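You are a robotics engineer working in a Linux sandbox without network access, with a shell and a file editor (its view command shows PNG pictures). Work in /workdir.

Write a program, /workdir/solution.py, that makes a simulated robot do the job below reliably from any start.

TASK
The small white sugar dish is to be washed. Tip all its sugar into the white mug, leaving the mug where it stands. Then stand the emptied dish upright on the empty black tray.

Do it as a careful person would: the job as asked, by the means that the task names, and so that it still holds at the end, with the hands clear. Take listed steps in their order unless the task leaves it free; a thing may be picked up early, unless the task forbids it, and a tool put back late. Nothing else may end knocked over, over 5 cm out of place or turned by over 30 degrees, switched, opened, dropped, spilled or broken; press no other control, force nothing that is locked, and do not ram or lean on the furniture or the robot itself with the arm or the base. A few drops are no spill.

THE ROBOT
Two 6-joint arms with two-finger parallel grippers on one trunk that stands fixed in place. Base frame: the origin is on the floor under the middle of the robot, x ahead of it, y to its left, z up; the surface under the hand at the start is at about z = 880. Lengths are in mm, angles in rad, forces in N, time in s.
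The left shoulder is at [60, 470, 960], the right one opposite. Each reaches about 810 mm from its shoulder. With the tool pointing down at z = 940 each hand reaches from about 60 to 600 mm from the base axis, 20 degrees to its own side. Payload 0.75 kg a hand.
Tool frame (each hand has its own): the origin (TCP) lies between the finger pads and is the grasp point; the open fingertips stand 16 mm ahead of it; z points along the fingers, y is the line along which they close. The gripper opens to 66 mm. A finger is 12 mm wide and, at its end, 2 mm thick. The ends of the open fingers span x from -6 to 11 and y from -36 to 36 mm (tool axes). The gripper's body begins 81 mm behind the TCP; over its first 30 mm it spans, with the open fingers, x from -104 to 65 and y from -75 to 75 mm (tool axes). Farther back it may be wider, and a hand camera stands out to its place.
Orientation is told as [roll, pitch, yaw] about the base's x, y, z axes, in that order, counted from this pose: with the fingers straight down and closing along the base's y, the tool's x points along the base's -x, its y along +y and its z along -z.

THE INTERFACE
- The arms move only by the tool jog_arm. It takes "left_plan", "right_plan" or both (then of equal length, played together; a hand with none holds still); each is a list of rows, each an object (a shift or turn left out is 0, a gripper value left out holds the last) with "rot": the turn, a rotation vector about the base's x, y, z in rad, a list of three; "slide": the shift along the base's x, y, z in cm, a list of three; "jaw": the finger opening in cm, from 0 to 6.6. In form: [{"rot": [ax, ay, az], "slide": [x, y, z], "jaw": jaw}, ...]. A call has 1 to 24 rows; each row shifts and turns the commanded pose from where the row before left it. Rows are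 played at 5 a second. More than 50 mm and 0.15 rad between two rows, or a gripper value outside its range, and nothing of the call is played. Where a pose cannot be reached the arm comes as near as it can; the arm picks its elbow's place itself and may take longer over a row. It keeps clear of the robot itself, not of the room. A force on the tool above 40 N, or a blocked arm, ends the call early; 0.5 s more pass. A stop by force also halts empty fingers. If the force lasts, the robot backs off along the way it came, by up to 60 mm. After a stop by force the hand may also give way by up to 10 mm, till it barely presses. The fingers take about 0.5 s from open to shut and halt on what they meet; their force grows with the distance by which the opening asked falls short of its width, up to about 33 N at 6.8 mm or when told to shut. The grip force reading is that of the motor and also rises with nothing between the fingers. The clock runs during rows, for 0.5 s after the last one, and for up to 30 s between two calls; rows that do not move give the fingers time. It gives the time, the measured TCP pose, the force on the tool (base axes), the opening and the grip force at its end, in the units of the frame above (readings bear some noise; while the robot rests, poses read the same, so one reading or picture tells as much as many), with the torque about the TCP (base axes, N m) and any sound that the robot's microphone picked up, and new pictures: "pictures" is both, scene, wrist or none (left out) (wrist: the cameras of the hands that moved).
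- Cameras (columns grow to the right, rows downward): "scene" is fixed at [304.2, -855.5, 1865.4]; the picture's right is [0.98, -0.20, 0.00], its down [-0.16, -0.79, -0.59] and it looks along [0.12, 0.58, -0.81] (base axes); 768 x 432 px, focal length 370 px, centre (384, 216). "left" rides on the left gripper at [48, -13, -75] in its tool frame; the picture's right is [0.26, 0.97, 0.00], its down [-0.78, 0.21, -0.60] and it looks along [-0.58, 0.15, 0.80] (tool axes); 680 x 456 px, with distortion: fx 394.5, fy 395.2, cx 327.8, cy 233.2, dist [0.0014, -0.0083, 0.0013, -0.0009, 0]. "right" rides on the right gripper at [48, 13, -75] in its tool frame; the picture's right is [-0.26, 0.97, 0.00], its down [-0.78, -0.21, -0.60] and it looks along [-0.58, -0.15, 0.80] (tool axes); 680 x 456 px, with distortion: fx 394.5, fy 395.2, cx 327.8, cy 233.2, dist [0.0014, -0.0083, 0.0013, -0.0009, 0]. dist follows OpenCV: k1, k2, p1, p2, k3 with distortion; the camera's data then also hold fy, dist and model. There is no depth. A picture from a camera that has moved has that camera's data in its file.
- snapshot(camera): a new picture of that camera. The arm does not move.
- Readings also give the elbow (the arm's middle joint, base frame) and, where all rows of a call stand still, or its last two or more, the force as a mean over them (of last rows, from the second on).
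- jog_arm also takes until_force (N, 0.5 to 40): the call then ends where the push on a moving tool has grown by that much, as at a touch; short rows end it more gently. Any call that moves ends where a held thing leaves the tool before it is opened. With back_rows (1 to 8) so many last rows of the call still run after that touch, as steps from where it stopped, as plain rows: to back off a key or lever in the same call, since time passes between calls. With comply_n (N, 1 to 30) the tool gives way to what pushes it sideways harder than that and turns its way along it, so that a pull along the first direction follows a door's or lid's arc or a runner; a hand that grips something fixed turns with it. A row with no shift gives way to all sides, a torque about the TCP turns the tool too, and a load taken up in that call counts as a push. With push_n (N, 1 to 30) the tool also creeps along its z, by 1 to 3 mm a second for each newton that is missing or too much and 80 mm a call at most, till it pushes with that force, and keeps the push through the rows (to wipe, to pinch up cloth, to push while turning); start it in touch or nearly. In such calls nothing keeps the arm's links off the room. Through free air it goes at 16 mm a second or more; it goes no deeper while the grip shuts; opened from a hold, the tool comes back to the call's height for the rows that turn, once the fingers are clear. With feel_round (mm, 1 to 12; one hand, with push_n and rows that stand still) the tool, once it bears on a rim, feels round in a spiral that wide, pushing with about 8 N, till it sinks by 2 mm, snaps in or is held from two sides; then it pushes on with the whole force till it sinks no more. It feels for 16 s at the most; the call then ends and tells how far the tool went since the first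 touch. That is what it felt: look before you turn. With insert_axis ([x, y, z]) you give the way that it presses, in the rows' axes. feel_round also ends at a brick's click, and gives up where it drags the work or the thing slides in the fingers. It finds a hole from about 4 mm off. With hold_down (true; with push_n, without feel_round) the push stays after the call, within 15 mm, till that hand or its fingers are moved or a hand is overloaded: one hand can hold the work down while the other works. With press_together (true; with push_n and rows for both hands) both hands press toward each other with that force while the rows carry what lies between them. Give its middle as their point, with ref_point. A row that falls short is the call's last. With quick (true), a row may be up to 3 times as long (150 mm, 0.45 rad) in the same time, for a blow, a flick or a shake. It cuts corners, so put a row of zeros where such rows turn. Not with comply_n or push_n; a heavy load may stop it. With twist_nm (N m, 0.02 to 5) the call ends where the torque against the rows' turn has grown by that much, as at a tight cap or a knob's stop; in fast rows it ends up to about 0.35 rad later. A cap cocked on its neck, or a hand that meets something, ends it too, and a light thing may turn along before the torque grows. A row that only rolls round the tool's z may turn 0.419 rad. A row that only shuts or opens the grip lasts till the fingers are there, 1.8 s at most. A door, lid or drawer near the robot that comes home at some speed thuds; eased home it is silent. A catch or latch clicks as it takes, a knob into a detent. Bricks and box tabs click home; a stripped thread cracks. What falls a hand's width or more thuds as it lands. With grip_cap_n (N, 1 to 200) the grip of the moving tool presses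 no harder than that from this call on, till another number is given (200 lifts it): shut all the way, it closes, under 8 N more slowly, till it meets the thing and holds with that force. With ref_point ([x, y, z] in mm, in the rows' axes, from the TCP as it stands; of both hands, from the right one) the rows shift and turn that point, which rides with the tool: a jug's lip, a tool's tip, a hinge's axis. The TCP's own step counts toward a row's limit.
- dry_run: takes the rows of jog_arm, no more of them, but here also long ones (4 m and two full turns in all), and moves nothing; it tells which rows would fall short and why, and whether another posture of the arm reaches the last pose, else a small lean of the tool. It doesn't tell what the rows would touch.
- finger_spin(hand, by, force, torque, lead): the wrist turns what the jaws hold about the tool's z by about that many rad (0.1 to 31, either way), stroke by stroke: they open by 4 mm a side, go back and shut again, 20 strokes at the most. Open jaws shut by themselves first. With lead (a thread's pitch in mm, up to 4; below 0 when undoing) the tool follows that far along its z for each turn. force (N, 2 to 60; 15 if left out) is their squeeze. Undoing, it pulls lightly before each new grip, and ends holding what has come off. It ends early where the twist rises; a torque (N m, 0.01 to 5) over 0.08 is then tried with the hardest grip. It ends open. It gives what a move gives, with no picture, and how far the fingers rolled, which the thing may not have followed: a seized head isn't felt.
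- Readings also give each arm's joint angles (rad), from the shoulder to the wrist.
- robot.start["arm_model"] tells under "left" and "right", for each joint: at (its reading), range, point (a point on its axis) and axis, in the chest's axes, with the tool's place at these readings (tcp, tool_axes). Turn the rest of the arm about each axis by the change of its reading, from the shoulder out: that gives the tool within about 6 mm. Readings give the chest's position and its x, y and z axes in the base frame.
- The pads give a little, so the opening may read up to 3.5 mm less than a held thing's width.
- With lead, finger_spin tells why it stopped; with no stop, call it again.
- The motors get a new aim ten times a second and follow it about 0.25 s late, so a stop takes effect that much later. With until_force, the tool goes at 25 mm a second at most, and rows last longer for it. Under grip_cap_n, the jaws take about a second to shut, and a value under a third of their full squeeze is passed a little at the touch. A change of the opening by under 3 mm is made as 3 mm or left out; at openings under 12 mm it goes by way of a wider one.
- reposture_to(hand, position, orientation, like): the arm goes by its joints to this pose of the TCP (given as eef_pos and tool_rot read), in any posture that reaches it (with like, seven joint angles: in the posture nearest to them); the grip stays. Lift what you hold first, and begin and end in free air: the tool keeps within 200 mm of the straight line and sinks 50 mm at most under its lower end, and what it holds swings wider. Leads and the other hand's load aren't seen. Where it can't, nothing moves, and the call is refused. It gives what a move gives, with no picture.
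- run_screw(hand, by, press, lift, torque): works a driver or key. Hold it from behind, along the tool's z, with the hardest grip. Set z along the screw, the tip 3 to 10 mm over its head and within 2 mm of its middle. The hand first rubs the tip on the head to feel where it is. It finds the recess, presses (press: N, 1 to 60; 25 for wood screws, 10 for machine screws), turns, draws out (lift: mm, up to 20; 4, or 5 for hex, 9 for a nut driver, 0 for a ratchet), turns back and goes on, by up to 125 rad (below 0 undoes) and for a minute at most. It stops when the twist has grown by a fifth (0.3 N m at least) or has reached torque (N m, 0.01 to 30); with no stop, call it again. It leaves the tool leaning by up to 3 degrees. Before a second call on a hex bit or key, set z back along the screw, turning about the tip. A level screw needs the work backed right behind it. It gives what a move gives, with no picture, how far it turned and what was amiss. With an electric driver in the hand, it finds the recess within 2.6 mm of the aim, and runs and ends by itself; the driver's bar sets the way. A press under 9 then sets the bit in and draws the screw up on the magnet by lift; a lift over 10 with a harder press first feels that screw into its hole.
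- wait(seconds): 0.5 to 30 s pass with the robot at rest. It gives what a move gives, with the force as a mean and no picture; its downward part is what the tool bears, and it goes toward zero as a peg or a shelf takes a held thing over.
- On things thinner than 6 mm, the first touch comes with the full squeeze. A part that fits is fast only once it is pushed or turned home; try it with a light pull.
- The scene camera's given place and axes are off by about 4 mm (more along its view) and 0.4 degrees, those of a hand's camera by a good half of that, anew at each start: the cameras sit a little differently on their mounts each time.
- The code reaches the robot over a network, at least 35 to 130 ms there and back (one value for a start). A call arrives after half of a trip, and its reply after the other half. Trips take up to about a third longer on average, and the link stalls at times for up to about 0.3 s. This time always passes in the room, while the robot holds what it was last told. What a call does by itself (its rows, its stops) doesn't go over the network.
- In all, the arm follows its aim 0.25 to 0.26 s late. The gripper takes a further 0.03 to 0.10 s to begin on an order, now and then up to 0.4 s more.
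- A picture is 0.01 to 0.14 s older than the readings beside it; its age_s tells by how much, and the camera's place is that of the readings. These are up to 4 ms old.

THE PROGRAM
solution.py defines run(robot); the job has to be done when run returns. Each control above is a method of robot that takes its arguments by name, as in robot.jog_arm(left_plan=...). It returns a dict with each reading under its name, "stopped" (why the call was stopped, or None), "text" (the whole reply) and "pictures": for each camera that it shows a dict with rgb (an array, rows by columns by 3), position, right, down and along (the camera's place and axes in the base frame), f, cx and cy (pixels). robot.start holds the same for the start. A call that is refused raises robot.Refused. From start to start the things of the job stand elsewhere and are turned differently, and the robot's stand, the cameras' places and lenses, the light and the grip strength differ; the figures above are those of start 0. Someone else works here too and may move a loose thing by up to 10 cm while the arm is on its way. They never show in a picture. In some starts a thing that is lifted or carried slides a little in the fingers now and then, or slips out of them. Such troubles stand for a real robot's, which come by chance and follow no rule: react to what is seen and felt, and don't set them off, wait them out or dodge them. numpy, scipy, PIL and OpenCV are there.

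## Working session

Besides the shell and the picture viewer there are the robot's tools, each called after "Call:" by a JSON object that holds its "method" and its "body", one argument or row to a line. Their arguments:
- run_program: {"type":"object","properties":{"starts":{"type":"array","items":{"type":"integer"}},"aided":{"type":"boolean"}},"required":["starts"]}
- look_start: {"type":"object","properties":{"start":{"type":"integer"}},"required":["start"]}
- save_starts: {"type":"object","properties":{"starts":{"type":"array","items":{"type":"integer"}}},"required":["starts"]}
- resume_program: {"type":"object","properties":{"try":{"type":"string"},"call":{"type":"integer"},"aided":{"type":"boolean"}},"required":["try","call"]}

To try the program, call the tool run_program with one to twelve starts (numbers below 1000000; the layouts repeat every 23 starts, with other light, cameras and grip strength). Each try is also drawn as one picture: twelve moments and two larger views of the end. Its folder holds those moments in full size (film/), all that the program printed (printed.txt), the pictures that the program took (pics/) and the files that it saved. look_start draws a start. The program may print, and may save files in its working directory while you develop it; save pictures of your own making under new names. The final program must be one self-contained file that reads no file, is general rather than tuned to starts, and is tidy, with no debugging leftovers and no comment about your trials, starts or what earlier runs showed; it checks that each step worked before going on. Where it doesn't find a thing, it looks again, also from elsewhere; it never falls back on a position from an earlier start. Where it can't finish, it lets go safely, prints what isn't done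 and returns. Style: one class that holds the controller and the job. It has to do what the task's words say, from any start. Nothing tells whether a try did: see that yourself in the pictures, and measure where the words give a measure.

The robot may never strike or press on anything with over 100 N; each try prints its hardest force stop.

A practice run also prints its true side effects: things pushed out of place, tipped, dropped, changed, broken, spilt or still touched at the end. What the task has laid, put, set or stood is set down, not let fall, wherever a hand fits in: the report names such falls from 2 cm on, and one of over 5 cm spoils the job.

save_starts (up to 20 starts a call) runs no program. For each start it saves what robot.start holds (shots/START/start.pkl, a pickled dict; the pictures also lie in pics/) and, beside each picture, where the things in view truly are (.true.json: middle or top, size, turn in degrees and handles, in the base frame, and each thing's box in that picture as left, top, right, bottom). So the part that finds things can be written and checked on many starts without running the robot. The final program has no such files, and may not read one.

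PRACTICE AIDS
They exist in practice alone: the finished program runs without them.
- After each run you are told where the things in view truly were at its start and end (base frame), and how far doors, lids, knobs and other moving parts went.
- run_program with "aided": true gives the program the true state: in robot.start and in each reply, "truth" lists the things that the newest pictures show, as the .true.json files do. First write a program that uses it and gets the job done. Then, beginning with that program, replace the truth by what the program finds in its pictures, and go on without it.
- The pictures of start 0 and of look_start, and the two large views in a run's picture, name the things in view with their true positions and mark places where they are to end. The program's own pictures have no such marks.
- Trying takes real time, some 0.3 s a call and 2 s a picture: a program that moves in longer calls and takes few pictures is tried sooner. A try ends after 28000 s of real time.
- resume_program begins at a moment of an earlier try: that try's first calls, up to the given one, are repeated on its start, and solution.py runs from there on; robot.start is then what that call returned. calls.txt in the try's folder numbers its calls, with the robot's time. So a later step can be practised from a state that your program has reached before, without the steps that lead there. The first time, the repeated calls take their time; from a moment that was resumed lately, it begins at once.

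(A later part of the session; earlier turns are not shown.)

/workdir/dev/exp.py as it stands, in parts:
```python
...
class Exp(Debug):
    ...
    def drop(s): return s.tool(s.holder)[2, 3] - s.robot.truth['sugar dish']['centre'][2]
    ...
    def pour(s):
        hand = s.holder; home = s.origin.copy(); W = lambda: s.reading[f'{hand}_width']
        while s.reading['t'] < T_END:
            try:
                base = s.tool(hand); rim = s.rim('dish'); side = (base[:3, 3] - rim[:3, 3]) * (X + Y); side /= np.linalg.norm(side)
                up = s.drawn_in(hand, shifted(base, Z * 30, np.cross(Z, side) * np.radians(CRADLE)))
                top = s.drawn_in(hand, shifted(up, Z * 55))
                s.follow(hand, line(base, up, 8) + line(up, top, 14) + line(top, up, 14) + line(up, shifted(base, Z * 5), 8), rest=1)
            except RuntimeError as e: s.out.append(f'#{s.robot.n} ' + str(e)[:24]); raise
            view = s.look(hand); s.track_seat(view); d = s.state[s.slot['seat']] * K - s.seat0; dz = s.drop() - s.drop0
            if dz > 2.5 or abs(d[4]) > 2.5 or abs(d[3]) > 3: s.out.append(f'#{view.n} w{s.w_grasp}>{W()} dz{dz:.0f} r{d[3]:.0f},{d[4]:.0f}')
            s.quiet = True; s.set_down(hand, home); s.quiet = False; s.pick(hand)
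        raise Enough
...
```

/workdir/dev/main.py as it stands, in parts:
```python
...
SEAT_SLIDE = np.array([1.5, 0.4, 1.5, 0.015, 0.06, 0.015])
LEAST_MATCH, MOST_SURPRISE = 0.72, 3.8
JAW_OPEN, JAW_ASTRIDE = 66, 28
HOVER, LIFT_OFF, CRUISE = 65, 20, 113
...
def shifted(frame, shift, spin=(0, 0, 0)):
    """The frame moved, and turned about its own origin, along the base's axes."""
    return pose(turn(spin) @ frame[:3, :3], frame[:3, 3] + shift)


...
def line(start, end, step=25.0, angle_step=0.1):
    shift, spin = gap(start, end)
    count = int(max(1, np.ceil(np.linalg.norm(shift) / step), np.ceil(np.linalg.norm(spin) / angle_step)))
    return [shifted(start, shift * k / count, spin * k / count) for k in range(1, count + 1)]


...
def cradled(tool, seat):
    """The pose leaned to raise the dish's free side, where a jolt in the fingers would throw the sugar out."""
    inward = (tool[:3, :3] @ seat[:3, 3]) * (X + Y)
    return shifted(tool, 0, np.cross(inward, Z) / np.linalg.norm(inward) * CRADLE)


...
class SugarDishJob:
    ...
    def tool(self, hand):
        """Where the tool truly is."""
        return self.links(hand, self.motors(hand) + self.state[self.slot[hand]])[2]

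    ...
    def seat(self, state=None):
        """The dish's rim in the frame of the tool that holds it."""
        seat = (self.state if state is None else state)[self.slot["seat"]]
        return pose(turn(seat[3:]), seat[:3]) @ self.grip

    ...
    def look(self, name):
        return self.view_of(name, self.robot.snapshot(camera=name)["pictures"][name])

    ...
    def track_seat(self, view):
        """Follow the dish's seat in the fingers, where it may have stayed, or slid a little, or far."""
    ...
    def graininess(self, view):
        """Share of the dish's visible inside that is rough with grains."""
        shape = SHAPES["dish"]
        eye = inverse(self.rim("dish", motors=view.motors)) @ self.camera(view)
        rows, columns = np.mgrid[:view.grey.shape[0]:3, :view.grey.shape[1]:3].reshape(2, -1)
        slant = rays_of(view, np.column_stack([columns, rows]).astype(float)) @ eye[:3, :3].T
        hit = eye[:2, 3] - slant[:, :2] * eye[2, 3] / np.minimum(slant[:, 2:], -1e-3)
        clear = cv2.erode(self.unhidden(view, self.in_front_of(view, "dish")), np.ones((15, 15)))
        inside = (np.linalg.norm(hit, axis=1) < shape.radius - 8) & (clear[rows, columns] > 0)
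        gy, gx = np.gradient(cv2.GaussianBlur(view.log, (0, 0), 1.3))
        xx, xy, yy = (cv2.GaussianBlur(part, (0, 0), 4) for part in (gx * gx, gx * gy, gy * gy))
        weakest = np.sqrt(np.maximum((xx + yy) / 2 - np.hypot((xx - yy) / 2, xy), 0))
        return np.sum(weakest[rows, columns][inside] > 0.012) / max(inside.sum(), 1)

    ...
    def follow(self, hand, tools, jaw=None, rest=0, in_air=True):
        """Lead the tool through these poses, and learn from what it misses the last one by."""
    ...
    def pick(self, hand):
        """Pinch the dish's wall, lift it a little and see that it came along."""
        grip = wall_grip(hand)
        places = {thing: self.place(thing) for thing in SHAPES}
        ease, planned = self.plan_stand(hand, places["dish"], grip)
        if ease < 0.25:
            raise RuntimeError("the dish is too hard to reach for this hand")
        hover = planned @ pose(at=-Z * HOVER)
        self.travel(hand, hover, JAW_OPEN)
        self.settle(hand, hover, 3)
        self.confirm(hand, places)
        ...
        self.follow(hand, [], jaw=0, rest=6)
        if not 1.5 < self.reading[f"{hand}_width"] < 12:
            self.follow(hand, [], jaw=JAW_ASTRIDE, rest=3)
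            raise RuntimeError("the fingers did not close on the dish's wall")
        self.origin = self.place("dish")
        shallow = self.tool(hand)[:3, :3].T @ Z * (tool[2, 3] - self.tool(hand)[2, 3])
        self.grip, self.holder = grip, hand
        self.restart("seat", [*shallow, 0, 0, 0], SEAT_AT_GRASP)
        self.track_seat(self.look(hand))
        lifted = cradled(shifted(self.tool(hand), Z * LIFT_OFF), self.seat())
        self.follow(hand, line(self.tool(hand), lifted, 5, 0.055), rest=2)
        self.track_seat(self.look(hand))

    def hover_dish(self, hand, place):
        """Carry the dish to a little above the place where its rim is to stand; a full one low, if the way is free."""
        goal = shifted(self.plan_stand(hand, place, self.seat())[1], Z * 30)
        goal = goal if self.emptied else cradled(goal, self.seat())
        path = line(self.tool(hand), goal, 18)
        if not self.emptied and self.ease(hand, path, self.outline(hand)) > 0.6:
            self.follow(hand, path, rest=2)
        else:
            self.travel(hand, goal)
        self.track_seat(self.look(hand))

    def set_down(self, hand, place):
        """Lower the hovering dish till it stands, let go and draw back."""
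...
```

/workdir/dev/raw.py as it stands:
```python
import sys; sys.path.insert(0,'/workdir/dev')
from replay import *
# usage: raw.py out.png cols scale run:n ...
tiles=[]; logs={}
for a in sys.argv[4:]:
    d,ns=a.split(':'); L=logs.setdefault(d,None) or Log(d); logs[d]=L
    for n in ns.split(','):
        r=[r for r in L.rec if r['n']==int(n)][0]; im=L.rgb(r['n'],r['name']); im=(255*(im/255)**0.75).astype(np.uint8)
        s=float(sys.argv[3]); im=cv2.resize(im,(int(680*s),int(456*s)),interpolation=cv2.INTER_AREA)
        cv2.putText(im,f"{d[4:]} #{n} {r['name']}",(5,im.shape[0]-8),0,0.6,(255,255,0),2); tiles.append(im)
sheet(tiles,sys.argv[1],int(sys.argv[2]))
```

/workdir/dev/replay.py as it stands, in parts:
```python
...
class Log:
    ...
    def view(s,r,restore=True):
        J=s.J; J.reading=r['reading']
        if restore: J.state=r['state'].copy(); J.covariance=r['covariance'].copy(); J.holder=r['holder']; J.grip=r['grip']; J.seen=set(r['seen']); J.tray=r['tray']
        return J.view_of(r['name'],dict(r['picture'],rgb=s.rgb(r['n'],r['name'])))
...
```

```bash
cd /workdir; python - <<'E'
s=open('dev/main.py').read()
def rep(a,b,n=1):
    global s
    assert s.count(a)==n,(a,s.count(a)); s=s.replace(a,b)
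rep("""        gy, gx = np.gradient(cv2.GaussianBlur(view.log, (0, 0), 1.3))
""","""        tone = np.log(view.grey + 40)  # the offset keeps the camera's noise in dark shade from passing for grains
        gy, gx = np.gradient(cv2.GaussianBlur(tone, (0, 0), 1.3))
""")
rep('''        """Pinch the dish's wall, lift it a little and see that it came along."""
''','''        """Bring the fingers astride the dish's wall, pinch it and lift the dish."""
''')
rep("""        self.track_seat(self.look(hand))
        lifted = cradled(shifted(self.tool(hand), Z * LIFT_OFF), self.seat())
        self.follow(hand, line(self.tool(hand), lifted, 5, 0.055), rest=2)
        self.track_seat(self.look(hand))
""","""        self.track_seat(self.look(hand))
        self.lift(hand)

    def lift(self, hand):
        \"\"\"Lift the dish a little and see that it came along; one that hangs at the fingertips is put back.\"\"\"
        width = self.reading[f"{hand}_width"]
        lifted = cradled(shifted(self.tool(hand), Z * LIFT_OFF), self.seat())
        self.follow(hand, line(self.tool(hand), lifted, 5, 0.055), rest=2)
        if self.track_seat(self.look(hand)):
            loose, sag = self.state[self.slot["seat"]][2] > MOST_SLIDE, 0
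        else:
            loose, sag = abs(self.reading[f"{hand}_width"] - width) > 1.2, MOST_SLIDE
        if loose:
            self.set_down(hand, self.origin + Z * sag)
            raise RuntimeError("the dish has slid too far in the fingers")
""")
rep("LEAST_MATCH, MOST_SURPRISE = 0.72, 3.8\n","MOST_SLIDE = 12\nLEAST_MATCH, MOST_SURPRISE = 0.72, 3.8\n")
open('dev/main.py','w').write(s)
E
grep -n "_stage(_n)" dev/debug.py; (cat dev/main.py dev/debug.py; echo "CAP, LEAN, DEPTH, T_END = 0, 33, 10, 300"; sed 's/np.cross(Z, side) \* np.radians(CRADLE)/(0,0,0)/' dev/exp.py | python -c "
import sys
s=sys.stdin.read()
s=s.replace('s.drop0 = s.drop(); s.quiet = True','s.drop0 = s.drop() - 13')
print(s)") > solution.py; tail -50 solution.py | head -30
```

```text
88:for _n in ('survey', 'locate', 'inspect', 'pick', 'set_down', 'pour', 'put_on_tray', 'stand_by', 'hover_dish'): _stage(_n)
        pickle.dump(dict(start={k: ({c: {a: b for a, b in p.items() if a != 'rgb'} for c, p in v.items()} if k == 'pictures' else v) for k, v in robot.start.items()}, records=job.records, calls=job.calls), open('log.pkl', 'wb'))
CAP, LEAN, DEPTH, T_END = 0, 33, 10, 300


# ---- carry experiment ----
GRIP_LEAN = np.radians(LEAN); GRIP_DEPTH = DEPTH
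K = np.array([1, 1, 1, 57.3, 57.3, 57.3])
class Enough(BaseException): pass
class Exp(Debug):
    quiet = False
    def play(s, hand, rows):
        if CAP and rows and rows[0].get('jaw') == 0:
            s.reading = s.robot.jog_arm(**{f'{hand}_plan': rows + rows[:4]}, grip_cap_n=CAP); return
        super().play(hand, rows)
    def confirm(s, hand, places):
        if s.origin is None: return super().confirm(hand, places)
        s.flip = not getattr(s, 'flip', False)
        if s.flip: s.sight([s.look(hand)], 'dish')
    def look(s, name): return None if s.quiet else super().look(name)
    def drop(s): return s.tool(s.holder)[2, 3] - s.robot.truth['sugar dish']['centre'][2]
    def track_seat(s, view):
        if view is None: return
        ok = super().track_seat(view)
        if s.seat0 is None: s.seat0 = s.state[s.slot['seat']] * K; s.w_grasp = s.reading[f'{s.holder}_width']; s.drop0 = s.drop() - 13
        return ok
    def pick(s, hand):
        s.out = getattr(s, 'out', []); s.seat0 = None; s.lifts = getattr(s, 'lifts', 0) + 1; s.quiet = False
        try: super().pick(hand)
        except RuntimeError as e: s.out.append(f'#{s.robot.n} ' + str(e)[:24]); raise
        finally: s.quiet = False
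```

Call:
{"method": "run_program", "body": {
  "starts": [41,47,48,53,28,69],
  "aided": true
}}

```text
start 41: the program ran to its end; ended at 318 s after 204 calls; force stops 0; side effects: sugar dish is still touched; picture: runs/022_start41/film.png
truly, at the start (base frame, mm): sugar dish middle [459.0, 5.0, 903.0], turned 139.0 degrees; mug middle [427.0, -133.0, 924.0], turned 91.0 degrees; black tray top [399.0, -438.0, 884.0], turned 1.0 degrees; kettle switch middle [584.0, 462.0, 918.0], turned to 0.0 degrees (shut 0.0, open 14.0); serving tray middle [399.0, -438.0, 889.0], turned 1.0 degrees; kettle lid middle [681.0, 514.0, 1095.0], turned to -0.0 degrees (shut 0.0, open 82.0); kettle middle [680.0, 486.0, 994.0], turned -90.0 degrees
truly, at the end (base frame, mm): sugar dish middle [461.0, 4.0, 925.0], turned 155.0 degrees; mug middle [427.0, -133.0, 924.0], turned 91.0 degrees; black tray top [399.0, -438.0, 884.0], turned 1.0 degrees; teaspoon middle [703.0, 190.0, 891.0], turned -90.0 degrees; tea tray middle [715.0, 190.0, 889.0], turned 180.0 degrees; teaspoon middle [735.0, 190.0, 891.0], turned -90.0 degrees; tumbler middle [760.0, -35.0, 930.0], turned 180.0 degrees; coaster middle [760.0, -35.0, 883.0], turned -165.0 degrees; sponge middle [760.0, -160.0, 895.0]; tea stick middle [801.0, 255.0, 950.0], turned 180.0 degrees; tea stick holder middle [815.0, 255.0, 919.0], turned 180.0 degrees; tea stick middle [822.0, 243.0, 950.0], turned 180.0 degrees
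truly, parts that move: kettle switch turns from 0 (shut) to 14 (open) degrees: 0 at the start, 0 to 0 on the way, 0 at the end; kettle lid turns from 0 (shut) to 82 (open) degrees: -0 at the start, -0 to -0 on the way, -0 at the end; spray bottle trigger turns from 0 (shut) to 20 (open) degrees: -0 at the start, -0 to -0 on the way, -0 at the end
10 lifts; grip 33.2 #30 w5.2>5.2 dz3 r-0,-1; #67 w5.2>4.6 dz3 r-1,-5; #86 w4.6>3.1 dz2 r-1,-9; #105 w3.8>2.9 dz2 r-1,-8; #149 w3.8>3.1 dz8 r-2,-6; #168 w4.2>3.5 dz9 r-4,-6
F 30;

start 47: the program ran to its end; ended at 317 s after 211 calls; force stops 0; side effects: sugar dish is still touched; picture: runs/022_start47/film.png
truly, at the start (base frame, mm): sugar dish middle [386.0, -11.0, 903.0], turned 111.0 degrees; mug middle [400.0, -170.0, 924.0], turned -10.0 degrees; black tray top [449.0, -453.0, 884.0], turned -28.0 degrees; serving tray middle [449.0, -453.0, 889.0], turned -28.0 degrees; kettle switch middle [634.0, 412.0, 918.0], turned to 0.0 degrees (shut 0.0, open 14.0)
truly, at the end (base frame, mm): sugar dish middle [388.0, -13.0, 933.0], turned 109.0 degrees; mug middle [400.0, -170.0, 924.0], turned -10.0 degrees; black tray top [449.0, -453.0, 884.0], turned -28.0 degrees; top drawer middle [494.0, -216.0, 702.0], slid to 0.0 (shut 0.0, open 370.0); teaspoon middle [753.0, 140.0, 891.0], turned -90.0 degrees; tea tray middle [765.0, 140.0, 889.0], turned 180.0 degrees; teaspoon middle [785.0, 140.0, 891.0], turned -90.0 degrees
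truly, parts that move: kettle switch turns from 0 (shut) to 14 (open) degrees: 0 at the start, 0 to 0 on the way, 0 at the end; top drawer slides from 0 (shut) to 370 (open) mm: 0 at the start, 0 to 0 on the way, 0 at the end
11 lifts; grip 24.6 #68 w4.2>3.4 dz10 r-3,-2; #86 w4.2>3.4 dz11 r-4,-4; #159 w4.9>4.6 dz2 r-1,-4; #194 w4.6>3.4 dz12 r-4,-6
F 22;

start 48: the program ran to its end; ended at 310 s after 190 calls; force stops 0; side effects: sugar dish is still touched; something was spilt; picture: runs/022_start48/film.png
truly, at the start (base frame, mm): sugar dish middle [400.0, -34.0, 903.0], turned 82.0 degrees; mug middle [571.0, -58.0, 924.0], turned 174.0 degrees; black tray top [513.0, -309.0, 884.0], turned -11.0 degrees; kettle switch middle [633.0, 463.0, 918.0], turned to 0.0 degrees (shut 0.0, open 14.0); serving tray middle [513.0, -309.0, 889.0], turned -11.0 degrees
truly, at the end (base frame, mm): sugar dish middle [406.0, -32.0, 933.0], turned 129.0 degrees; mug middle [571.0, -58.0, 924.0], turned 174.0 degrees; black tray top [513.0, -309.0, 884.0], turned -11.0 degrees; serving tray middle [513.0, -309.0, 889.0], turned -11.0 degrees; teaspoon middle [753.0, 190.0, 891.0], turned -90.0 degrees; tumbler middle [810.0, -35.0, 930.0], turned -180.0 degrees; tea tray middle [765.0, 190.0, 889.0], turned 180.0 degrees; coaster middle [810.0, -35.0, 883.0], turned -165.0 degrees; teaspoon middle [785.0, 190.0, 891.0], turned -90.0 degrees
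truly, parts that move: kettle switch turns from 0 (shut) to 14 (open) degrees: 0 at the start, 0 to 0 on the way, 0 at the end; top drawer slides from 0 (shut) to 370 (open) mm: 0 at the start, 0 to 0 on the way, 0 at the end; spray bottle trigger turns from 0 (shut) to 20 (open) degrees: -0 at the start, -0 to -0 on the way, -0 at the end
10 lifts; grip 32.0 #30 w4.9>3.8 dz9 r-3,-7; #47 w4.9>3.8 dz0 r-0,-5; #83 w3.8>3.0 dz12 r-4,-6; #119 w5.1>3.8 dz9 r-3,-5; #137 w5.1>4.6 dz0 r-0,-3; #174 w3.5>2.7 dz9 r-3,-5
F 27;

start 53: the program ran to its end; ended at 328 s after 217 calls; force stops 0; side effects: sugar dish is still touched; picture: runs/022_start53/film.png
truly, at the start (base frame, mm): sugar dish middle [383.0, 12.0, 903.0], turned 92.0 degrees; mug middle [543.0, -113.0, 924.0], turned -47.0 degrees; black tray top [477.0, -431.0, 884.0], turned 142.0 degrees; kettle switch middle [633.0, 463.0, 918.0], turned to 0.0 degrees (shut 0.0, open 14.0); serving tray middle [477.0, -431.0, 889.0], turned 142.0 degrees
truly, at the end (base frame, mm): sugar dish middle [385.0, 11.0, 934.0], turned 157.0 degrees; mug middle [543.0, -113.0, 924.0], turned -47.0 degrees; black tray top [477.0, -431.0, 884.0], turned 142.0 degrees; teaspoon middle [753.0, 190.0, 891.0], turned -90.0 degrees; tea tray middle [765.0, 190.0, 889.0], turned 180.0 degrees
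truly, parts that move: kettle switch turns from 0 (shut) to 14 (open) degrees: 0 at the start, 0 to 0 on the way, 0 at the end; top drawer slides from 0 (shut) to 370 (open) mm: 0 at the start, 0 to 0 on the way, 0 at the end; spray bottle trigger turns from 0 (shut) to 20 (open) degrees: -0 at the start, -0 to -0 on the way, -0 at the end
11 lifts; grip 32.4 #51 w5.2>3.3 dz1 r2,-7; #68 w4.1>3.3 dz7 r-2,-7; #87 w5.2>3.7 dz7 r-2,-11; #105 w4.8>3.7 dz-2 r2,-3; #123 w4.1>3.3 dz6 r-2,-5; #141 w4.8>4.4 dz2 r-0,-3; #162 w5.2>4.8 dz1 r-1,-3
F 30;

start 28: the program ran to its end; ended at 326 s after 210 calls; force stops 0; side effects: sugar dish is still touched; picture: runs/022_start28/film.png
truly, at the start (base frame, mm): sugar dish middle [470.0, 189.0, 903.0], turned 152.0 degrees; mug middle [432.0, -153.0, 924.0], turned -98.0 degrees; black tray top [487.0, -468.0, 884.0], turned 99.0 degrees; kettle switch middle [634.0, 462.0, 918.0], turned to 0.0 degrees (shut 0.0, open 14.0)
truly, at the end (base frame, mm): sugar dish middle [467.0, 188.0, 936.0], turned 148.0 degrees; mug middle [432.0, -153.0, 924.0], turned -98.0 degrees; black tray top [487.0, -468.0, 884.0], turned 99.0 degrees; teaspoon middle [753.0, 190.0, 891.0], turned -90.0 degrees; tea tray middle [765.0, 190.0, 889.0], turned 180.0 degrees; teaspoon middle [785.0, 190.0, 891.0], turned -90.0 degrees; tumbler middle [810.0, -35.0, 930.0], turned 180.0 degrees; coaster middle [810.0, -35.0, 883.0], turned -165.0 degrees; tea stick middle [851.0, 255.0, 950.0], turned 180.0 degrees; serving tray middle [487.0, -468.0, 889.0], turned 99.0 degrees; tea stick holder middle [865.0, 255.0, 919.0], turned 180.0 degrees; tea stick middle [872.0, 243.0, 950.0], turned 180.0 degrees; tea stick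 middle [872.0, 267.0, 950.0], turned 180.0 degrees; kettle middle [730.0, 486.0, 994.0], turned -90.0 degrees
truly, parts that move: kettle switch turns from 0 (shut) to 14 (open) degrees: 0 at the start, 0 to 0 on the way, 0 at the end; kettle lid turns from 0 (shut) to 82 (open) degrees: -0 at the start, -0 to -0 on the way, -0 at the end
11 lifts; grip 0.0 #78 w3.8>3.0 dz9 r3,-5; #115 w3.4>2.7 dz7 r1,-4; #134 w3.4>3.0 dz7 r1,-4; #154 w3.8>2.7 dz9 r3,-10; #194 w3.4>2.7 dz11 r3,-4
F 23;

start 69: the program ran to its end; ended at 314 s after 210 calls; force stops 0; side effects: sugar dish is still touched; picture: runs/022_start69/film.png
truly, at the start (base frame, mm): sugar dish middle [484.0, 147.0, 903.0], turned 118.0 degrees; mug middle [506.0, -192.0, 924.0], turned 153.0 degrees; black tray top [495.0, -514.0, 884.0], turned -13.0 degrees; kettle switch middle [634.0, 412.0, 918.0], turned to 0.0 degrees (shut 0.0, open 14.0); serving tray middle [495.0, -514.0, 889.0], turned -13.0 degrees
truly, at the end (base frame, mm): sugar dish middle [479.0, 145.0, 933.0], turned 118.0 degrees; mug middle [506.0, -192.0, 924.0], turned 153.0 degrees; black tray top [495.0, -514.0, 884.0], turned -13.0 degrees; teaspoon middle [753.0, 140.0, 891.0], turned -90.0 degrees; tea tray middle [765.0, 140.0, 889.0], turned 180.0 degrees; teaspoon middle [785.0, 140.0, 891.0], turned -90.0 degrees; tumbler middle [810.0, -85.0, 930.0], turned 180.0 degrees; tea stick middle [851.0, 205.0, 950.0], turned 180.0 degrees; coaster middle [810.0, -85.0, 883.0], turned -165.0 degrees; serving tray middle [495.0, -514.0, 889.0], turned -13.0 degrees; tea stick holder middle [865.0, 205.0, 919.0], turned 180.0 degrees; tea stick middle [872.0, 193.0, 950.0], turned 180.0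 degrees; tea stick middle [872.0, 217.0, 950.0], turned 180.0 degrees
truly, parts that move: kettle switch turns from 0 (shut) to 14 (open) degrees: 0 at the start, 0 to 0 on the way, 0 at the end
11 lifts; grip 0.0 #45 w3.7>3.1 dz2 r2,-6; #83 w3.7>3.1 dz11 r3,2; #101 w3.7>3.1 dz11 r2,-0; #157 w3.7>2.8 dz13 r4,2; #175 w3.7>3.1 dz2 r1,-3; #192 w3.4>2.5 dz10 r4,-7
F 29;
```

```bash
cd /workdir; python - <<'E'
import pickle
R=pickle.load(open('/workdir/runs/022_start48/log.pkl','rb'))['records']
print([(r['n'],r['name'][0],r['holder'] and 1) for r in R])
ns=[r['n'] for r in R if r['name']=='right' and not r['holder'] and r['n']>14]
open('/tmp/ns','w').write(','.join(map(str,ns[1:])))
E
python dev/raw.py /tmp/a.png 4 0.66 022_start48:$(cat /tmp/ns),190; ls runs/022_start48; cat runs/022_start48/printed.txt | tail -5
```

```text
[(0, 's', None), (0, 'r', None), (0, 'l', None), (1, 's', None), (3, 's', None), (4, 'l', None), (6, 's', None), (7, 'r', None), (9, 's', None), (10, 'r', None), (12, 's', None), (13, 'r', None), (15, 's', None), (16, 'r', None), (19, 's', None), (20, 'r', None), (22, 's', None), (23, 'r', None), (26, 'r', 1), (28, 'r', 1), (30, 'r', 1), (39, 'r', None), (43, 'r', 1), (45, 'r', 1), (47, 'r', 1), (55, 'r', None), (60, 'r', 1), (62, 'r', 1), (64, 'r', 1), (74, 'r', None), (79, 'r', 1), (81, 'r', 1), (83, 'r', 1), (92, 'r', None), (96, 'r', 1), (98, 'r', 1), (100, 'r', 1), (110, 'r', None), (115, 'r', 1), (117, 'r', 1), (119, 'r', 1), (128, 'r', None), (133, 'r', 1), (135, 'r', 1), (137, 'r', 1), (146, 'r', None), (150, 'r', 1), (152, 'r', 1), (154, 'r', 1), (165, 'r', None), (170, 'r', 1), (172, 'r', 1), (174, 'r', 1), (184, 'r', None), (188, 'r', 1), (190, 'r', 1)]
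calls.txt
film
film.png
log.pkl
log.txt
pics
printed.txt
solution.py
10 lifts; grip 32.0 #30 w4.9>3.8 dz9 r-3,-7; #47 w4.9>3.8 dz0 r-0,-5; #83 w3.8>3.0 dz12 r-4,-6; #119 w5.1>3.8 dz9 r-3,-5; #137 w5.1>4.6 dz0 r-0,-3; #174 w3.5>2.7 dz9 r-3,-5
F 27; 
```

View /tmp/a.png

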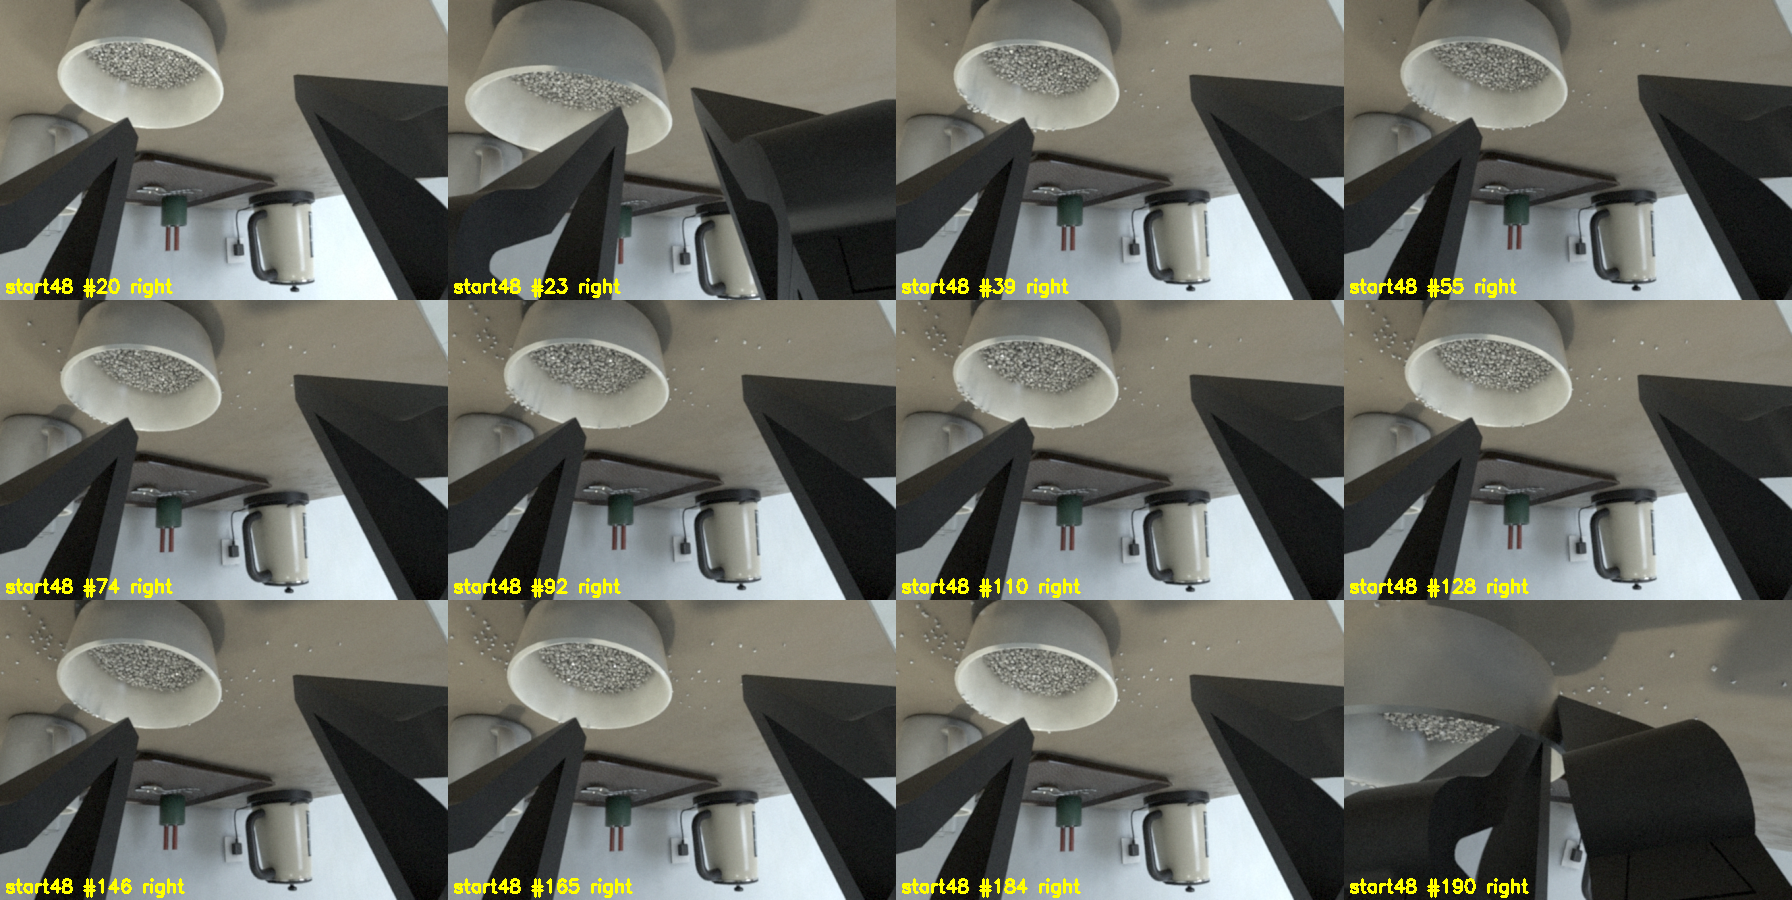

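```bash
cd /workdir; cp dev/main.py dev/main_v7.py; cp dev/main.py solution.py; awk 'length>120' solution.py; grep -n "#" solution.py | grep -v "# ----"; grep -n "open(\|pickle\|truth\|import" solution.py
```

```text
22:# How far the joints trail their command: a fixed part, and a part for each metre that the tool is out.
26:# Near a straight elbow the joints' friction reads as a large force, so the wrist is kept within an easy reach.
30:# The hand as boxes (x, y and z ranges in the tool frame), and a finger as two convex pieces.
42:# Outer radius and width of the rim, height, and the outline as (radius, depth under the rim).
45:MUG_ENVELOPE = [(37, 0), (58, 7), (72, 20)]  # with its handle on any side
49:CRADLE = np.radians(18)  # lean of the full dish while it is carried
50:# How far the dish's shift and turn along the tool's axes may be off when it is taken, and change between two looks.
57:# Tilt in degrees against the height of the pouring lip over the mug's rim.
61:TILT_BRISK, TILT_DRY = 52, 73  # up to the second, no sugar runs yet
465:                # Blur widens or narrows a rim as a whole, so its size is trusted less than its place.
471:        # In flat light only one of a rim's two edges shows at each place.
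497:        least = 0.45 if thing == "dish" and self.origin is not None else 0.62  # once handled, it may be empty or lean
543:        tone = np.log(view.grey + 40)  # the offset keeps the camera's noise in dark shade from passing for grains
8:from itertools import product
9:from types import SimpleNamespace
11:import cv2
12:import numpy as np
13:from scipy.ndimage import gaussian_filter1d, map_coordinates, uniform_filter1d
14:from scipy.spatial.transform import Rotation
```

Call:
{"method": "run_program", "body": {
  "starts": [100,101,102,103,104,105,106,107,108,109,110,111]
}}

```text
start 100: the program ran to its end; ended at 106 s after 83 calls; force stops 0; side effects: none; picture: runs/023_start100/film.png
truly, at the start (base frame, mm): sugar dish middle [303.0, 117.0, 903.0], turned 0.0 degrees; mug middle [336.0, -171.0, 924.0], turned -167.0 degrees; black tray top [428.0, -432.0, 884.0], turned -77.0 degrees; kettle switch middle [584.0, 462.0, 918.0], turned to 0.0 degrees (shut 0.0, open 14.0); serving tray middle [428.0, -432.0, 889.0], turned -77.0 degrees; kettle middle [680.0, 486.0, 994.0], turned -90.0 degrees
truly, at the end (base frame, mm): sugar dish middle [445.0, -429.0, 906.0], turned -64.0 degrees; mug middle [336.0, -171.0, 924.0], turned -167.0 degrees; black tray top [428.0, -432.0, 884.0], turned -77.0 degrees; serving tray middle [428.0, -432.0, 889.0], turned -77.0 degrees
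truly, parts that move: kettle switch turns from 0 (shut) to 14 (open) degrees: 0 at the start, 0 to 0 on the way, 0 at the end; top drawer slides from 0 (shut) to 370 (open) mm: 0 at the start, 0 to 0 on the way, 0 at the end
Done: the sugar is in the mug and the dish stands on the black tray.

start 101: the program ran to its end; ended at 159 s after 117 calls; force stops 0; side effects: none; picture: runs/023_start101/film.png
truly, at the start (base frame, mm): sugar dish middle [385.0, 175.0, 903.0], turned -140.0 degrees; mug middle [440.0, -172.0, 924.0], turned -166.0 degrees; black tray top [490.0, -496.0, 884.0], turned 26.0 degrees; kettle switch middle [633.0, 463.0, 918.0], turned to 0.0 degrees (shut 0.0, open 14.0)
truly, at the end (base frame, mm): sugar dish middle [501.0, -496.0, 906.0], turned 148.0 degrees; mug middle [440.0, -172.0, 924.0], turned -165.0 degrees; black tray top [490.0, -496.0, 884.0], turned 26.0 degrees; serving tray middle [490.0, -496.0, 889.0], turned 26.0 degrees
truly, parts that move: kettle switch turns from 0 (shut) to 14 (open) degrees: 0 at the start, 0 to 0 on the way, 0 at the end; kettle lid turns from 0 (shut) to 82 (open) degrees: -0 at the start, -0 to -0 on the way, -0 at the end; top drawer slides from 0 (shut) to 370 (open) mm: 0 at the start, 0 to 0 on the way, 0 at the end
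Done: the sugar is in the mug and the dish stands on the black tray.

start 102: the program ran to its end; ended at 107 s after 86 calls; force stops 0; side effects: none; picture: runs/023_start102/film.png
truly, at the start (base frame, mm): sugar dish middle [381.0, 12.0, 903.0], turned 67.0 degrees; mug middle [393.0, -130.0, 924.0], turned -98.0 degrees; black tray top [506.0, -466.0, 884.0], turned 101.0 degrees; kettle switch middle [633.0, 413.0, 918.0], turned to 0.0 degrees (shut 0.0, open 14.0); kettle lid middle [731.0, 465.0, 1095.0], turned to -0.0 degrees (shut 0.0, open 82.0)
truly, at the end (base frame, mm): sugar dish middle [502.0, -458.0, 906.0], turned 29.0 degrees; mug middle [393.0, -130.0, 924.0], turned -98.0 degrees; black tray top [506.0, -466.0, 884.0], turned 101.0 degrees; serving tray middle [506.0, -466.0, 889.0], turned 101.0 degrees
truly, parts that move: kettle switch turns from 0 (shut) to 14 (open) degrees: 0 at the start, 0 to 0 on the way, 0 at the end; kettle lid turns from 0 (shut) to 82 (open) degrees: -0 at the start, -0 to -0 on the way, -0 at the end; top drawer slides from 0 (shut) to 370 (open) mm: 0 at the start, 0 to 0 on the way, 0 at the end
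Done: the sugar is in the mug and the dish stands on the black tray.

start 103: the program ran to its end; ended at 165 s after 121 calls; force stops 0; side effects: none; picture: runs/023_start103/film.png
truly, at the start (base frame, mm): sugar dish middle [516.0, 100.0, 903.0], turned 68.0 degrees; mug middle [516.0, -104.0, 924.0], turned 139.0 degrees; black tray top [472.0, -385.0, 884.0], turned 178.0 degrees; kettle switch middle [633.0, 413.0, 918.0], turned to 0.0 degrees (shut 0.0, open 14.0); serving tray middle [472.0, -385.0, 889.0], turned 178.0 degrees; kettle lid middle [731.0, 465.0, 1095.0], turned to -0.0 degrees (shut 0.0, open 82.0)
truly, at the end (base frame, mm): sugar dish middle [482.0, -374.0, 906.0], turned 11.0 degrees; mug middle [516.0, -104.0, 924.0], turned 139.0 degrees; black tray top [472.0, -385.0, 884.0], turned 178.0 degrees; serving tray middle [472.0, -385.0, 889.0], turned 178.0 degrees
truly, parts that move: kettle switch turns from 0 (shut) to 14 (open) degrees: 0 at the start, 0 to 0 on the way, 0 at the end; kettle lid turns from 0 (shut) to 82 (open) degrees: -0 at the start, -0 to -0 on the way, -0 at the end; top drawer slides from 0 (shut) to 370 (open) mm: 0 at the start, 0 to 0 on the way, 0 at the end; spray bottle trigger turns from 0 (shut) to 20 (open) degrees: -0 at the start, -0 to -0 on the way, -0 at the end
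Done: the sugar is in the mug and the dish stands on the black tray.

start 104: the program ran to its end; ended at 160 s after 120 calls; force stops 0; side effects: none; picture: runs/023_start104/film.png
truly, at the start (base frame, mm): sugar dish middle [506.0, 125.0, 903.0], turned 84.0 degrees; mug middle [409.0, -228.0, 924.0], turned 175.0 degrees; black tray top [501.0, -473.0, 884.0], turned -24.0 degrees; kettle switch middle [634.0, 412.0, 918.0], turned to 0.0 degrees (shut 0.0, open 14.0); kettle lid middle [731.0, 464.0, 1095.0], turned to -0.0 degrees (shut 0.0, open 82.0)
truly, at the end (base frame, mm): sugar dish middle [498.0, -472.0, 906.0], turned 22.0 degrees; mug middle [409.0, -228.0, 924.0], turned 175.0 degrees; black tray top [501.0, -473.0, 884.0], turned -24.0 degrees; serving tray middle [501.0, -473.0, 889.0], turned -24.0 degrees
truly, parts that move: kettle switch turns from 0 (shut) to 14 (open) degrees: 0 at the start, 0 to 0 on the way, 0 at the end; kettle lid turns from 0 (shut) to 82 (open) degrees: -0 at the start, -0 to -0 on the way, -0 at the end; top drawer slides from 0 (shut) to 370 (open) mm: 0 at the start, 0 to 0 on the way, 0 at the end
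Done: the sugar is in the mug and the dish stands on the black tray.

start 105: the program ran to its end; ended at 114 s after 87 calls; force stops 0; side effects: none; picture: runs/023_start105/film.png
truly, at the start (base frame, mm): sugar dish middle [348.0, 131.0, 903.0], turned -82.0 degrees; mug middle [467.0, -135.0, 924.0], turned -171.0 degrees; black tray top [491.0, -391.0, 884.0], turned 72.0 degrees; kettle switch middle [634.0, 462.0, 918.0], turned to 0.0 degrees (shut 0.0, open 14.0); serving tray middle [491.0, -391.0, 889.0], turned 72.0 degrees
truly, at the end (base frame, mm): sugar dish middle [493.0, -377.0, 906.0], turned -134.0 degrees; mug middle [467.0, -135.0, 924.0], turned -171.0 degrees; black tray top [491.0, -391.0, 884.0], turned 72.0 degrees; serving tray middle [491.0, -391.0, 889.0], turned 72.0 degrees
truly, parts that move: kettle switch turns from 0 (shut) to 14 (open) degrees: 0 at the start, 0 to 0 on the way, 0 at the end; top drawer slides from 0 (shut) to 370 (open) mm: 0 at the start, 0 to 0 on the way, 0 at the end; spray bottle trigger turns from 0 (shut) to 20 (open) degrees: -0 at the start, -0 to -0 on the way, -0 at the end
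Done: the sugar is in the mug and the dish stands on the black tray.

start 106: the program ran to its end; ended at 128 s after 99 calls; force stops 0; side effects: none; picture: runs/023_start106/film.png
truly, at the start (base frame, mm): sugar dish middle [389.0, 124.0, 903.0], turned 168.0 degrees; mug middle [574.0, -202.0, 924.0], turned 34.0 degrees; black tray top [440.0, -548.0, 884.0], turned -21.0 degrees; kettle switch middle [634.0, 412.0, 918.0], turned to 0.0 degrees (shut 0.0, open 14.0); kettle lid middle [731.0, 464.0, 1095.0], turned to -0.0 degrees (shut 0.0, open 82.0); serving tray middle [440.0, -548.0, 889.0], turned -21.0 degrees
truly, at the end (base frame, mm): sugar dish middle [445.0, -547.0, 906.0], turned 91.0 degrees; mug middle [574.0, -202.0, 924.0], turned 34.0 degrees; black tray top [440.0, -548.0, 884.0], turned -21.0 degrees; serving tray middle [440.0, -548.0, 889.0], turned -21.0 degrees
truly, parts that move: kettle switch turns from 0 (shut) to 14 (open) degrees: 0 at the start, 0 to 0 on the way, 0 at the end; kettle lid turns from 0 (shut) to 82 (open) degrees: -0 at the start, -0 to -0 on the way, -0 at the end; spray bottle trigger turns from 0 (shut) to 20 (open) degrees: -0 at the start, -0 to -0 on the way, -0 at the end; top drawer slides from 0 (shut) to 370 (open) mm: 0 at the start, 0 to 0 on the way, 0 at the end
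Done: the sugar is in the mug and the dish stands on the black tray.

start 107: the program ran to its end; ended at 106 s after 83 calls; force stops 0; side effects: none; picture: runs/023_start107/film.png
truly, at the start (base frame, mm): sugar dish middle [359.0, 159.0, 903.0], turned -70.0 degrees; mug middle [353.0, -134.0, 924.0], turned -30.0 degrees; black tray top [432.0, -440.0, 884.0], turned -100.0 degrees; kettle switch middle [584.0, 462.0, 918.0], turned to 0.0 degrees (shut 0.0, open 14.0); kettle lid middle [681.0, 514.0, 1095.0], turned to -0.0 degrees (shut 0.0, open 82.0); serving tray middle [432.0, -440.0, 889.0], turned -100.0 degrees; kettle middle [680.0, 486.0, 994.0], turned -90.0 degrees
truly, at the end (base frame, mm): sugar dish middle [434.0, -442.0, 906.0], turned -151.0 degrees; mug middle [353.0, -134.0, 924.0], turned -30.0 degrees; black tray top [432.0, -440.0, 884.0], turned -100.0 degrees; serving tray middle [432.0, -440.0, 889.0], turned -100.0 degrees
truly, parts that move: kettle switch turns from 0 (shut) to 14 (open) degrees: 0 at the start, 0 to 0 on the way, 0 at the end; kettle lid turns from 0 (shut) to 82 (open) degrees: -0 at the start, -0 to -0 on the way, -0 at the end; top drawer slides from 0 (shut) to 370 (open) mm: 0 at the start, 0 to 0 on the way, 0 at the end
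Done: the sugar is in the mug and the dish stands on the black tray.

start 108: the program ran to its end; ended at 106 s after 84 calls; force stops 0; side effects: none; picture: runs/023_start108/film.png
truly, at the start (base frame, mm): sugar dish middle [402.0, 22.0, 903.0], turned 54.0 degrees; mug middle [458.0, -131.0, 924.0], turned -95.0 degrees; black tray top [496.0, -461.0, 884.0], turned 58.0 degrees; kettle switch middle [634.0, 462.0, 918.0], turned to 0.0 degrees (shut 0.0, open 14.0)
truly, at the end (base frame, mm): sugar dish middle [509.0, -460.0, 906.0], turned 2.0 degrees; mug middle [458.0, -131.0, 924.0], turned -95.0 degrees; black tray top [496.0, -461.0, 884.0], turned 58.0 degrees; serving tray middle [496.0, -461.0, 889.0], turned 58.0 degrees
truly, parts that move: kettle switch turns from 0 (shut) to 14 (open) degrees: 0 at the start, 0 to 0 on the way, 0 at the end; top drawer slides from 0 (shut) to 370 (open) mm: 0 at the start, 0 to 0 on the way, 0 at the end
Done: the sugar is in the mug and the dish stands on the black tray.

start 109: the program ran to its end; ended at 167 s after 127 calls; force stops 0; side effects: none; picture: runs/023_start109/film.png
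truly, at the start (base frame, mm): sugar dish middle [493.0, 144.0, 903.0], turned 169.0 degrees; mug middle [542.0, -132.0, 924.0], turned 113.0 degrees; black tray top [505.0, -511.0, 884.0], turned -129.0 degrees; kettle switch middle [633.0, 463.0, 918.0], turned to 0.0 degrees (shut 0.0, open 14.0)
truly, at the end (base frame, mm): sugar dish middle [501.0, -501.0, 906.0], turned 92.0 degrees; mug middle [542.0, -132.0, 924.0], turned 113.0 degrees; black tray top [505.0, -511.0, 884.0], turned -129.0 degrees; serving tray middle [505.0, -511.0, 889.0], turned -129.0 degrees
truly, parts that move: kettle switch turns from 0 (shut) to 14 (open) degrees: 0 at the start, 0 to 0 on the way, 0 at the end; top drawer slides from 0 (shut) to 370 (open) mm: 0 at the start, 0 to 0 on the way, 0 at the end; spray bottle trigger turns from 0 (shut) to 20 (open) degrees: -0 at the start, -0 to -0 on the way, -0 at the end
Done: the sugar is in the mug and the dish stands on the black tray.

start 110: the program ran to its end; ended at 108 s after 84 calls; force stops 0; side effects: none; picture: runs/023_start110/film.png
truly, at the start (base frame, mm): sugar dish middle [459.0, 5.0, 903.0], turned 139.0 degrees; mug middle [427.0, -133.0, 924.0], turned 91.0 degrees; black tray top [399.0, -438.0, 884.0], turned 1.0 degrees; kettle switch middle [584.0, 462.0, 918.0], turned to 0.0 degrees (shut 0.0, open 14.0); serving tray middle [399.0, -438.0, 889.0], turned 1.0 degrees; kettle middle [680.0, 486.0, 994.0], turned -90.0 degrees
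truly, at the end (base frame, mm): sugar dish middle [408.0, -434.0, 906.0], turned 102.0 degrees; mug middle [427.0, -133.0, 924.0], turned 91.0 degrees; black tray top [399.0, -438.0, 884.0], turned 1.0 degrees; serving tray middle [399.0, -438.0, 889.0], turned 1.0 degrees
truly, parts that move: kettle switch turns from 0 (shut) to 14 (open) degrees: 0 at the start, 0 to 0 on the way, 0 at the end; spray bottle trigger turns from 0 (shut) to 20 (open) degrees: -0 at the start, -0 to -0 on the way, -0 at the end
Done: the sugar is in the mug and the dish stands on the black tray.

start 111: the program ran to its end; ended at 155 s after 118 calls; force stops 0; side effects: none; picture: runs/023_start111/film.png
truly, at the start (base frame, mm): sugar dish middle [495.0, 118.0, 903.0], turned -87.0 degrees; mug middle [414.0, -136.0, 924.0], turned 54.0 degrees; black tray top [443.0, -449.0, 884.0], turned -112.0 degrees; kettle switch middle [633.0, 413.0, 918.0], turned to 0.0 degrees (shut 0.0, open 14.0); serving tray middle [443.0, -449.0, 889.0], turned -112.0 degrees
truly, at the end (base frame, mm): sugar dish middle [465.0, -452.0, 906.0], turned -163.0 degrees; mug middle [414.0, -136.0, 924.0], turned 54.0 degrees; black tray top [443.0, -449.0, 884.0], turned -113.0 degrees; serving tray middle [443.0, -449.0, 889.0], turned -113.0 degrees
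truly, parts that move: kettle switch turns from 0 (shut) to 14 (open) degrees: 0 at the start, 0 to 0 on the way, 0 at the end; kettle lid turns from 0 (shut) to 82 (open) degrees: -0 at the start, -0 to -0 on the way, -0 at the end; top drawer slides from 0 (shut) to 370 (open) mm: 0 at the start, 0 to 0 on the way, 0 at the end
Done: the sugar is in the mug and the dish stands on the black tray.
```

```bash
cd /workdir && cmp solution.py dev/main.py && echo same && wc -l solution.py && ls runs | tail -20 && ls runs/023_start100 runs/023_start100/pics runs/023_start100/film && cat runs/023_start100/printed.txt
```

```text
same
1071 solution.py
021_start72
021_start73
022_start28
022_start41
022_start47
022_start48
022_start53
022_start69
023_start100
023_start101
023_start102
023_start103
023_start104
023_start105
023_start106
023_start107
023_start108
023_start109
023_start110
023_start111
runs/023_start100:
calls.txt
film
film.png
pics
printed.txt
solution.py

runs/023_start100/film:
00_0s.png
01_9s.png
02_19s.png
03_24s.png
04_32s.png
05_46s.png
06_52s.png
07_63s.png
08_85s.png
09_91s.png
10_103s.png
11_106s.png

runs/023_start100/pics:
000_left.json
000_left.png
000_right.json
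000_right.png
000_scene.json
000_scene.png
001_scene.json
001_scene.png
003_scene.json
003_scene.png
004_left.json
004_left.png
006_scene.json
006_scene.png
007_right.json
007_right.png
010_scene.json
010_scene.png
011_right.json
011_right.png
014_scene.json
014_scene.png
015_right.json
015_right.png
018_scene.json
018_scene.png
019_right.json
019_right.png
022_scene.json
022_scene.png
023_right.json
023_right.png
025_scene.json
025_scene.png
026_right.json
026_right.png
029_right.json
029_right.png
032_right.json
032_right.png
033_scene.json
033_scene.png
037_right.json
037_right.png
038_scene.json
038_scene.png
039_left.json
039_left.png
041_right.json
041_right.png
042_scene.json
042_scene.png
043_left.json
043_left.png
045_right.json
045_right.png
046_scene.json
046_scene.png
047_left.json
047_left.png
049_right.json
049_right.png
050_scene.json
050_scene.png
051_left.json
051_left.png
053_right.json
053_right.png
054_scene.json
054_scene.png
055_left.json
055_left.png
057_right.json
057_right.png
060_right.json
060_right.png
062_right.json
062_right.png
065_right.json
065_right.png
067_right.json
067_right.png
070_right.json
070_right.png
073_right.json
073_right.png
077_scene.json
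077_scene.png
081_right.json
081_right.png
082_scene.json
082_scene.png
084_right.json
084_right.png
092_right.json
092_right.png
094_scene.json
094_scene.png
095_scene.json
095_scene.png
Done: the sugar is in the mug and the dish stands on the black tray.
```

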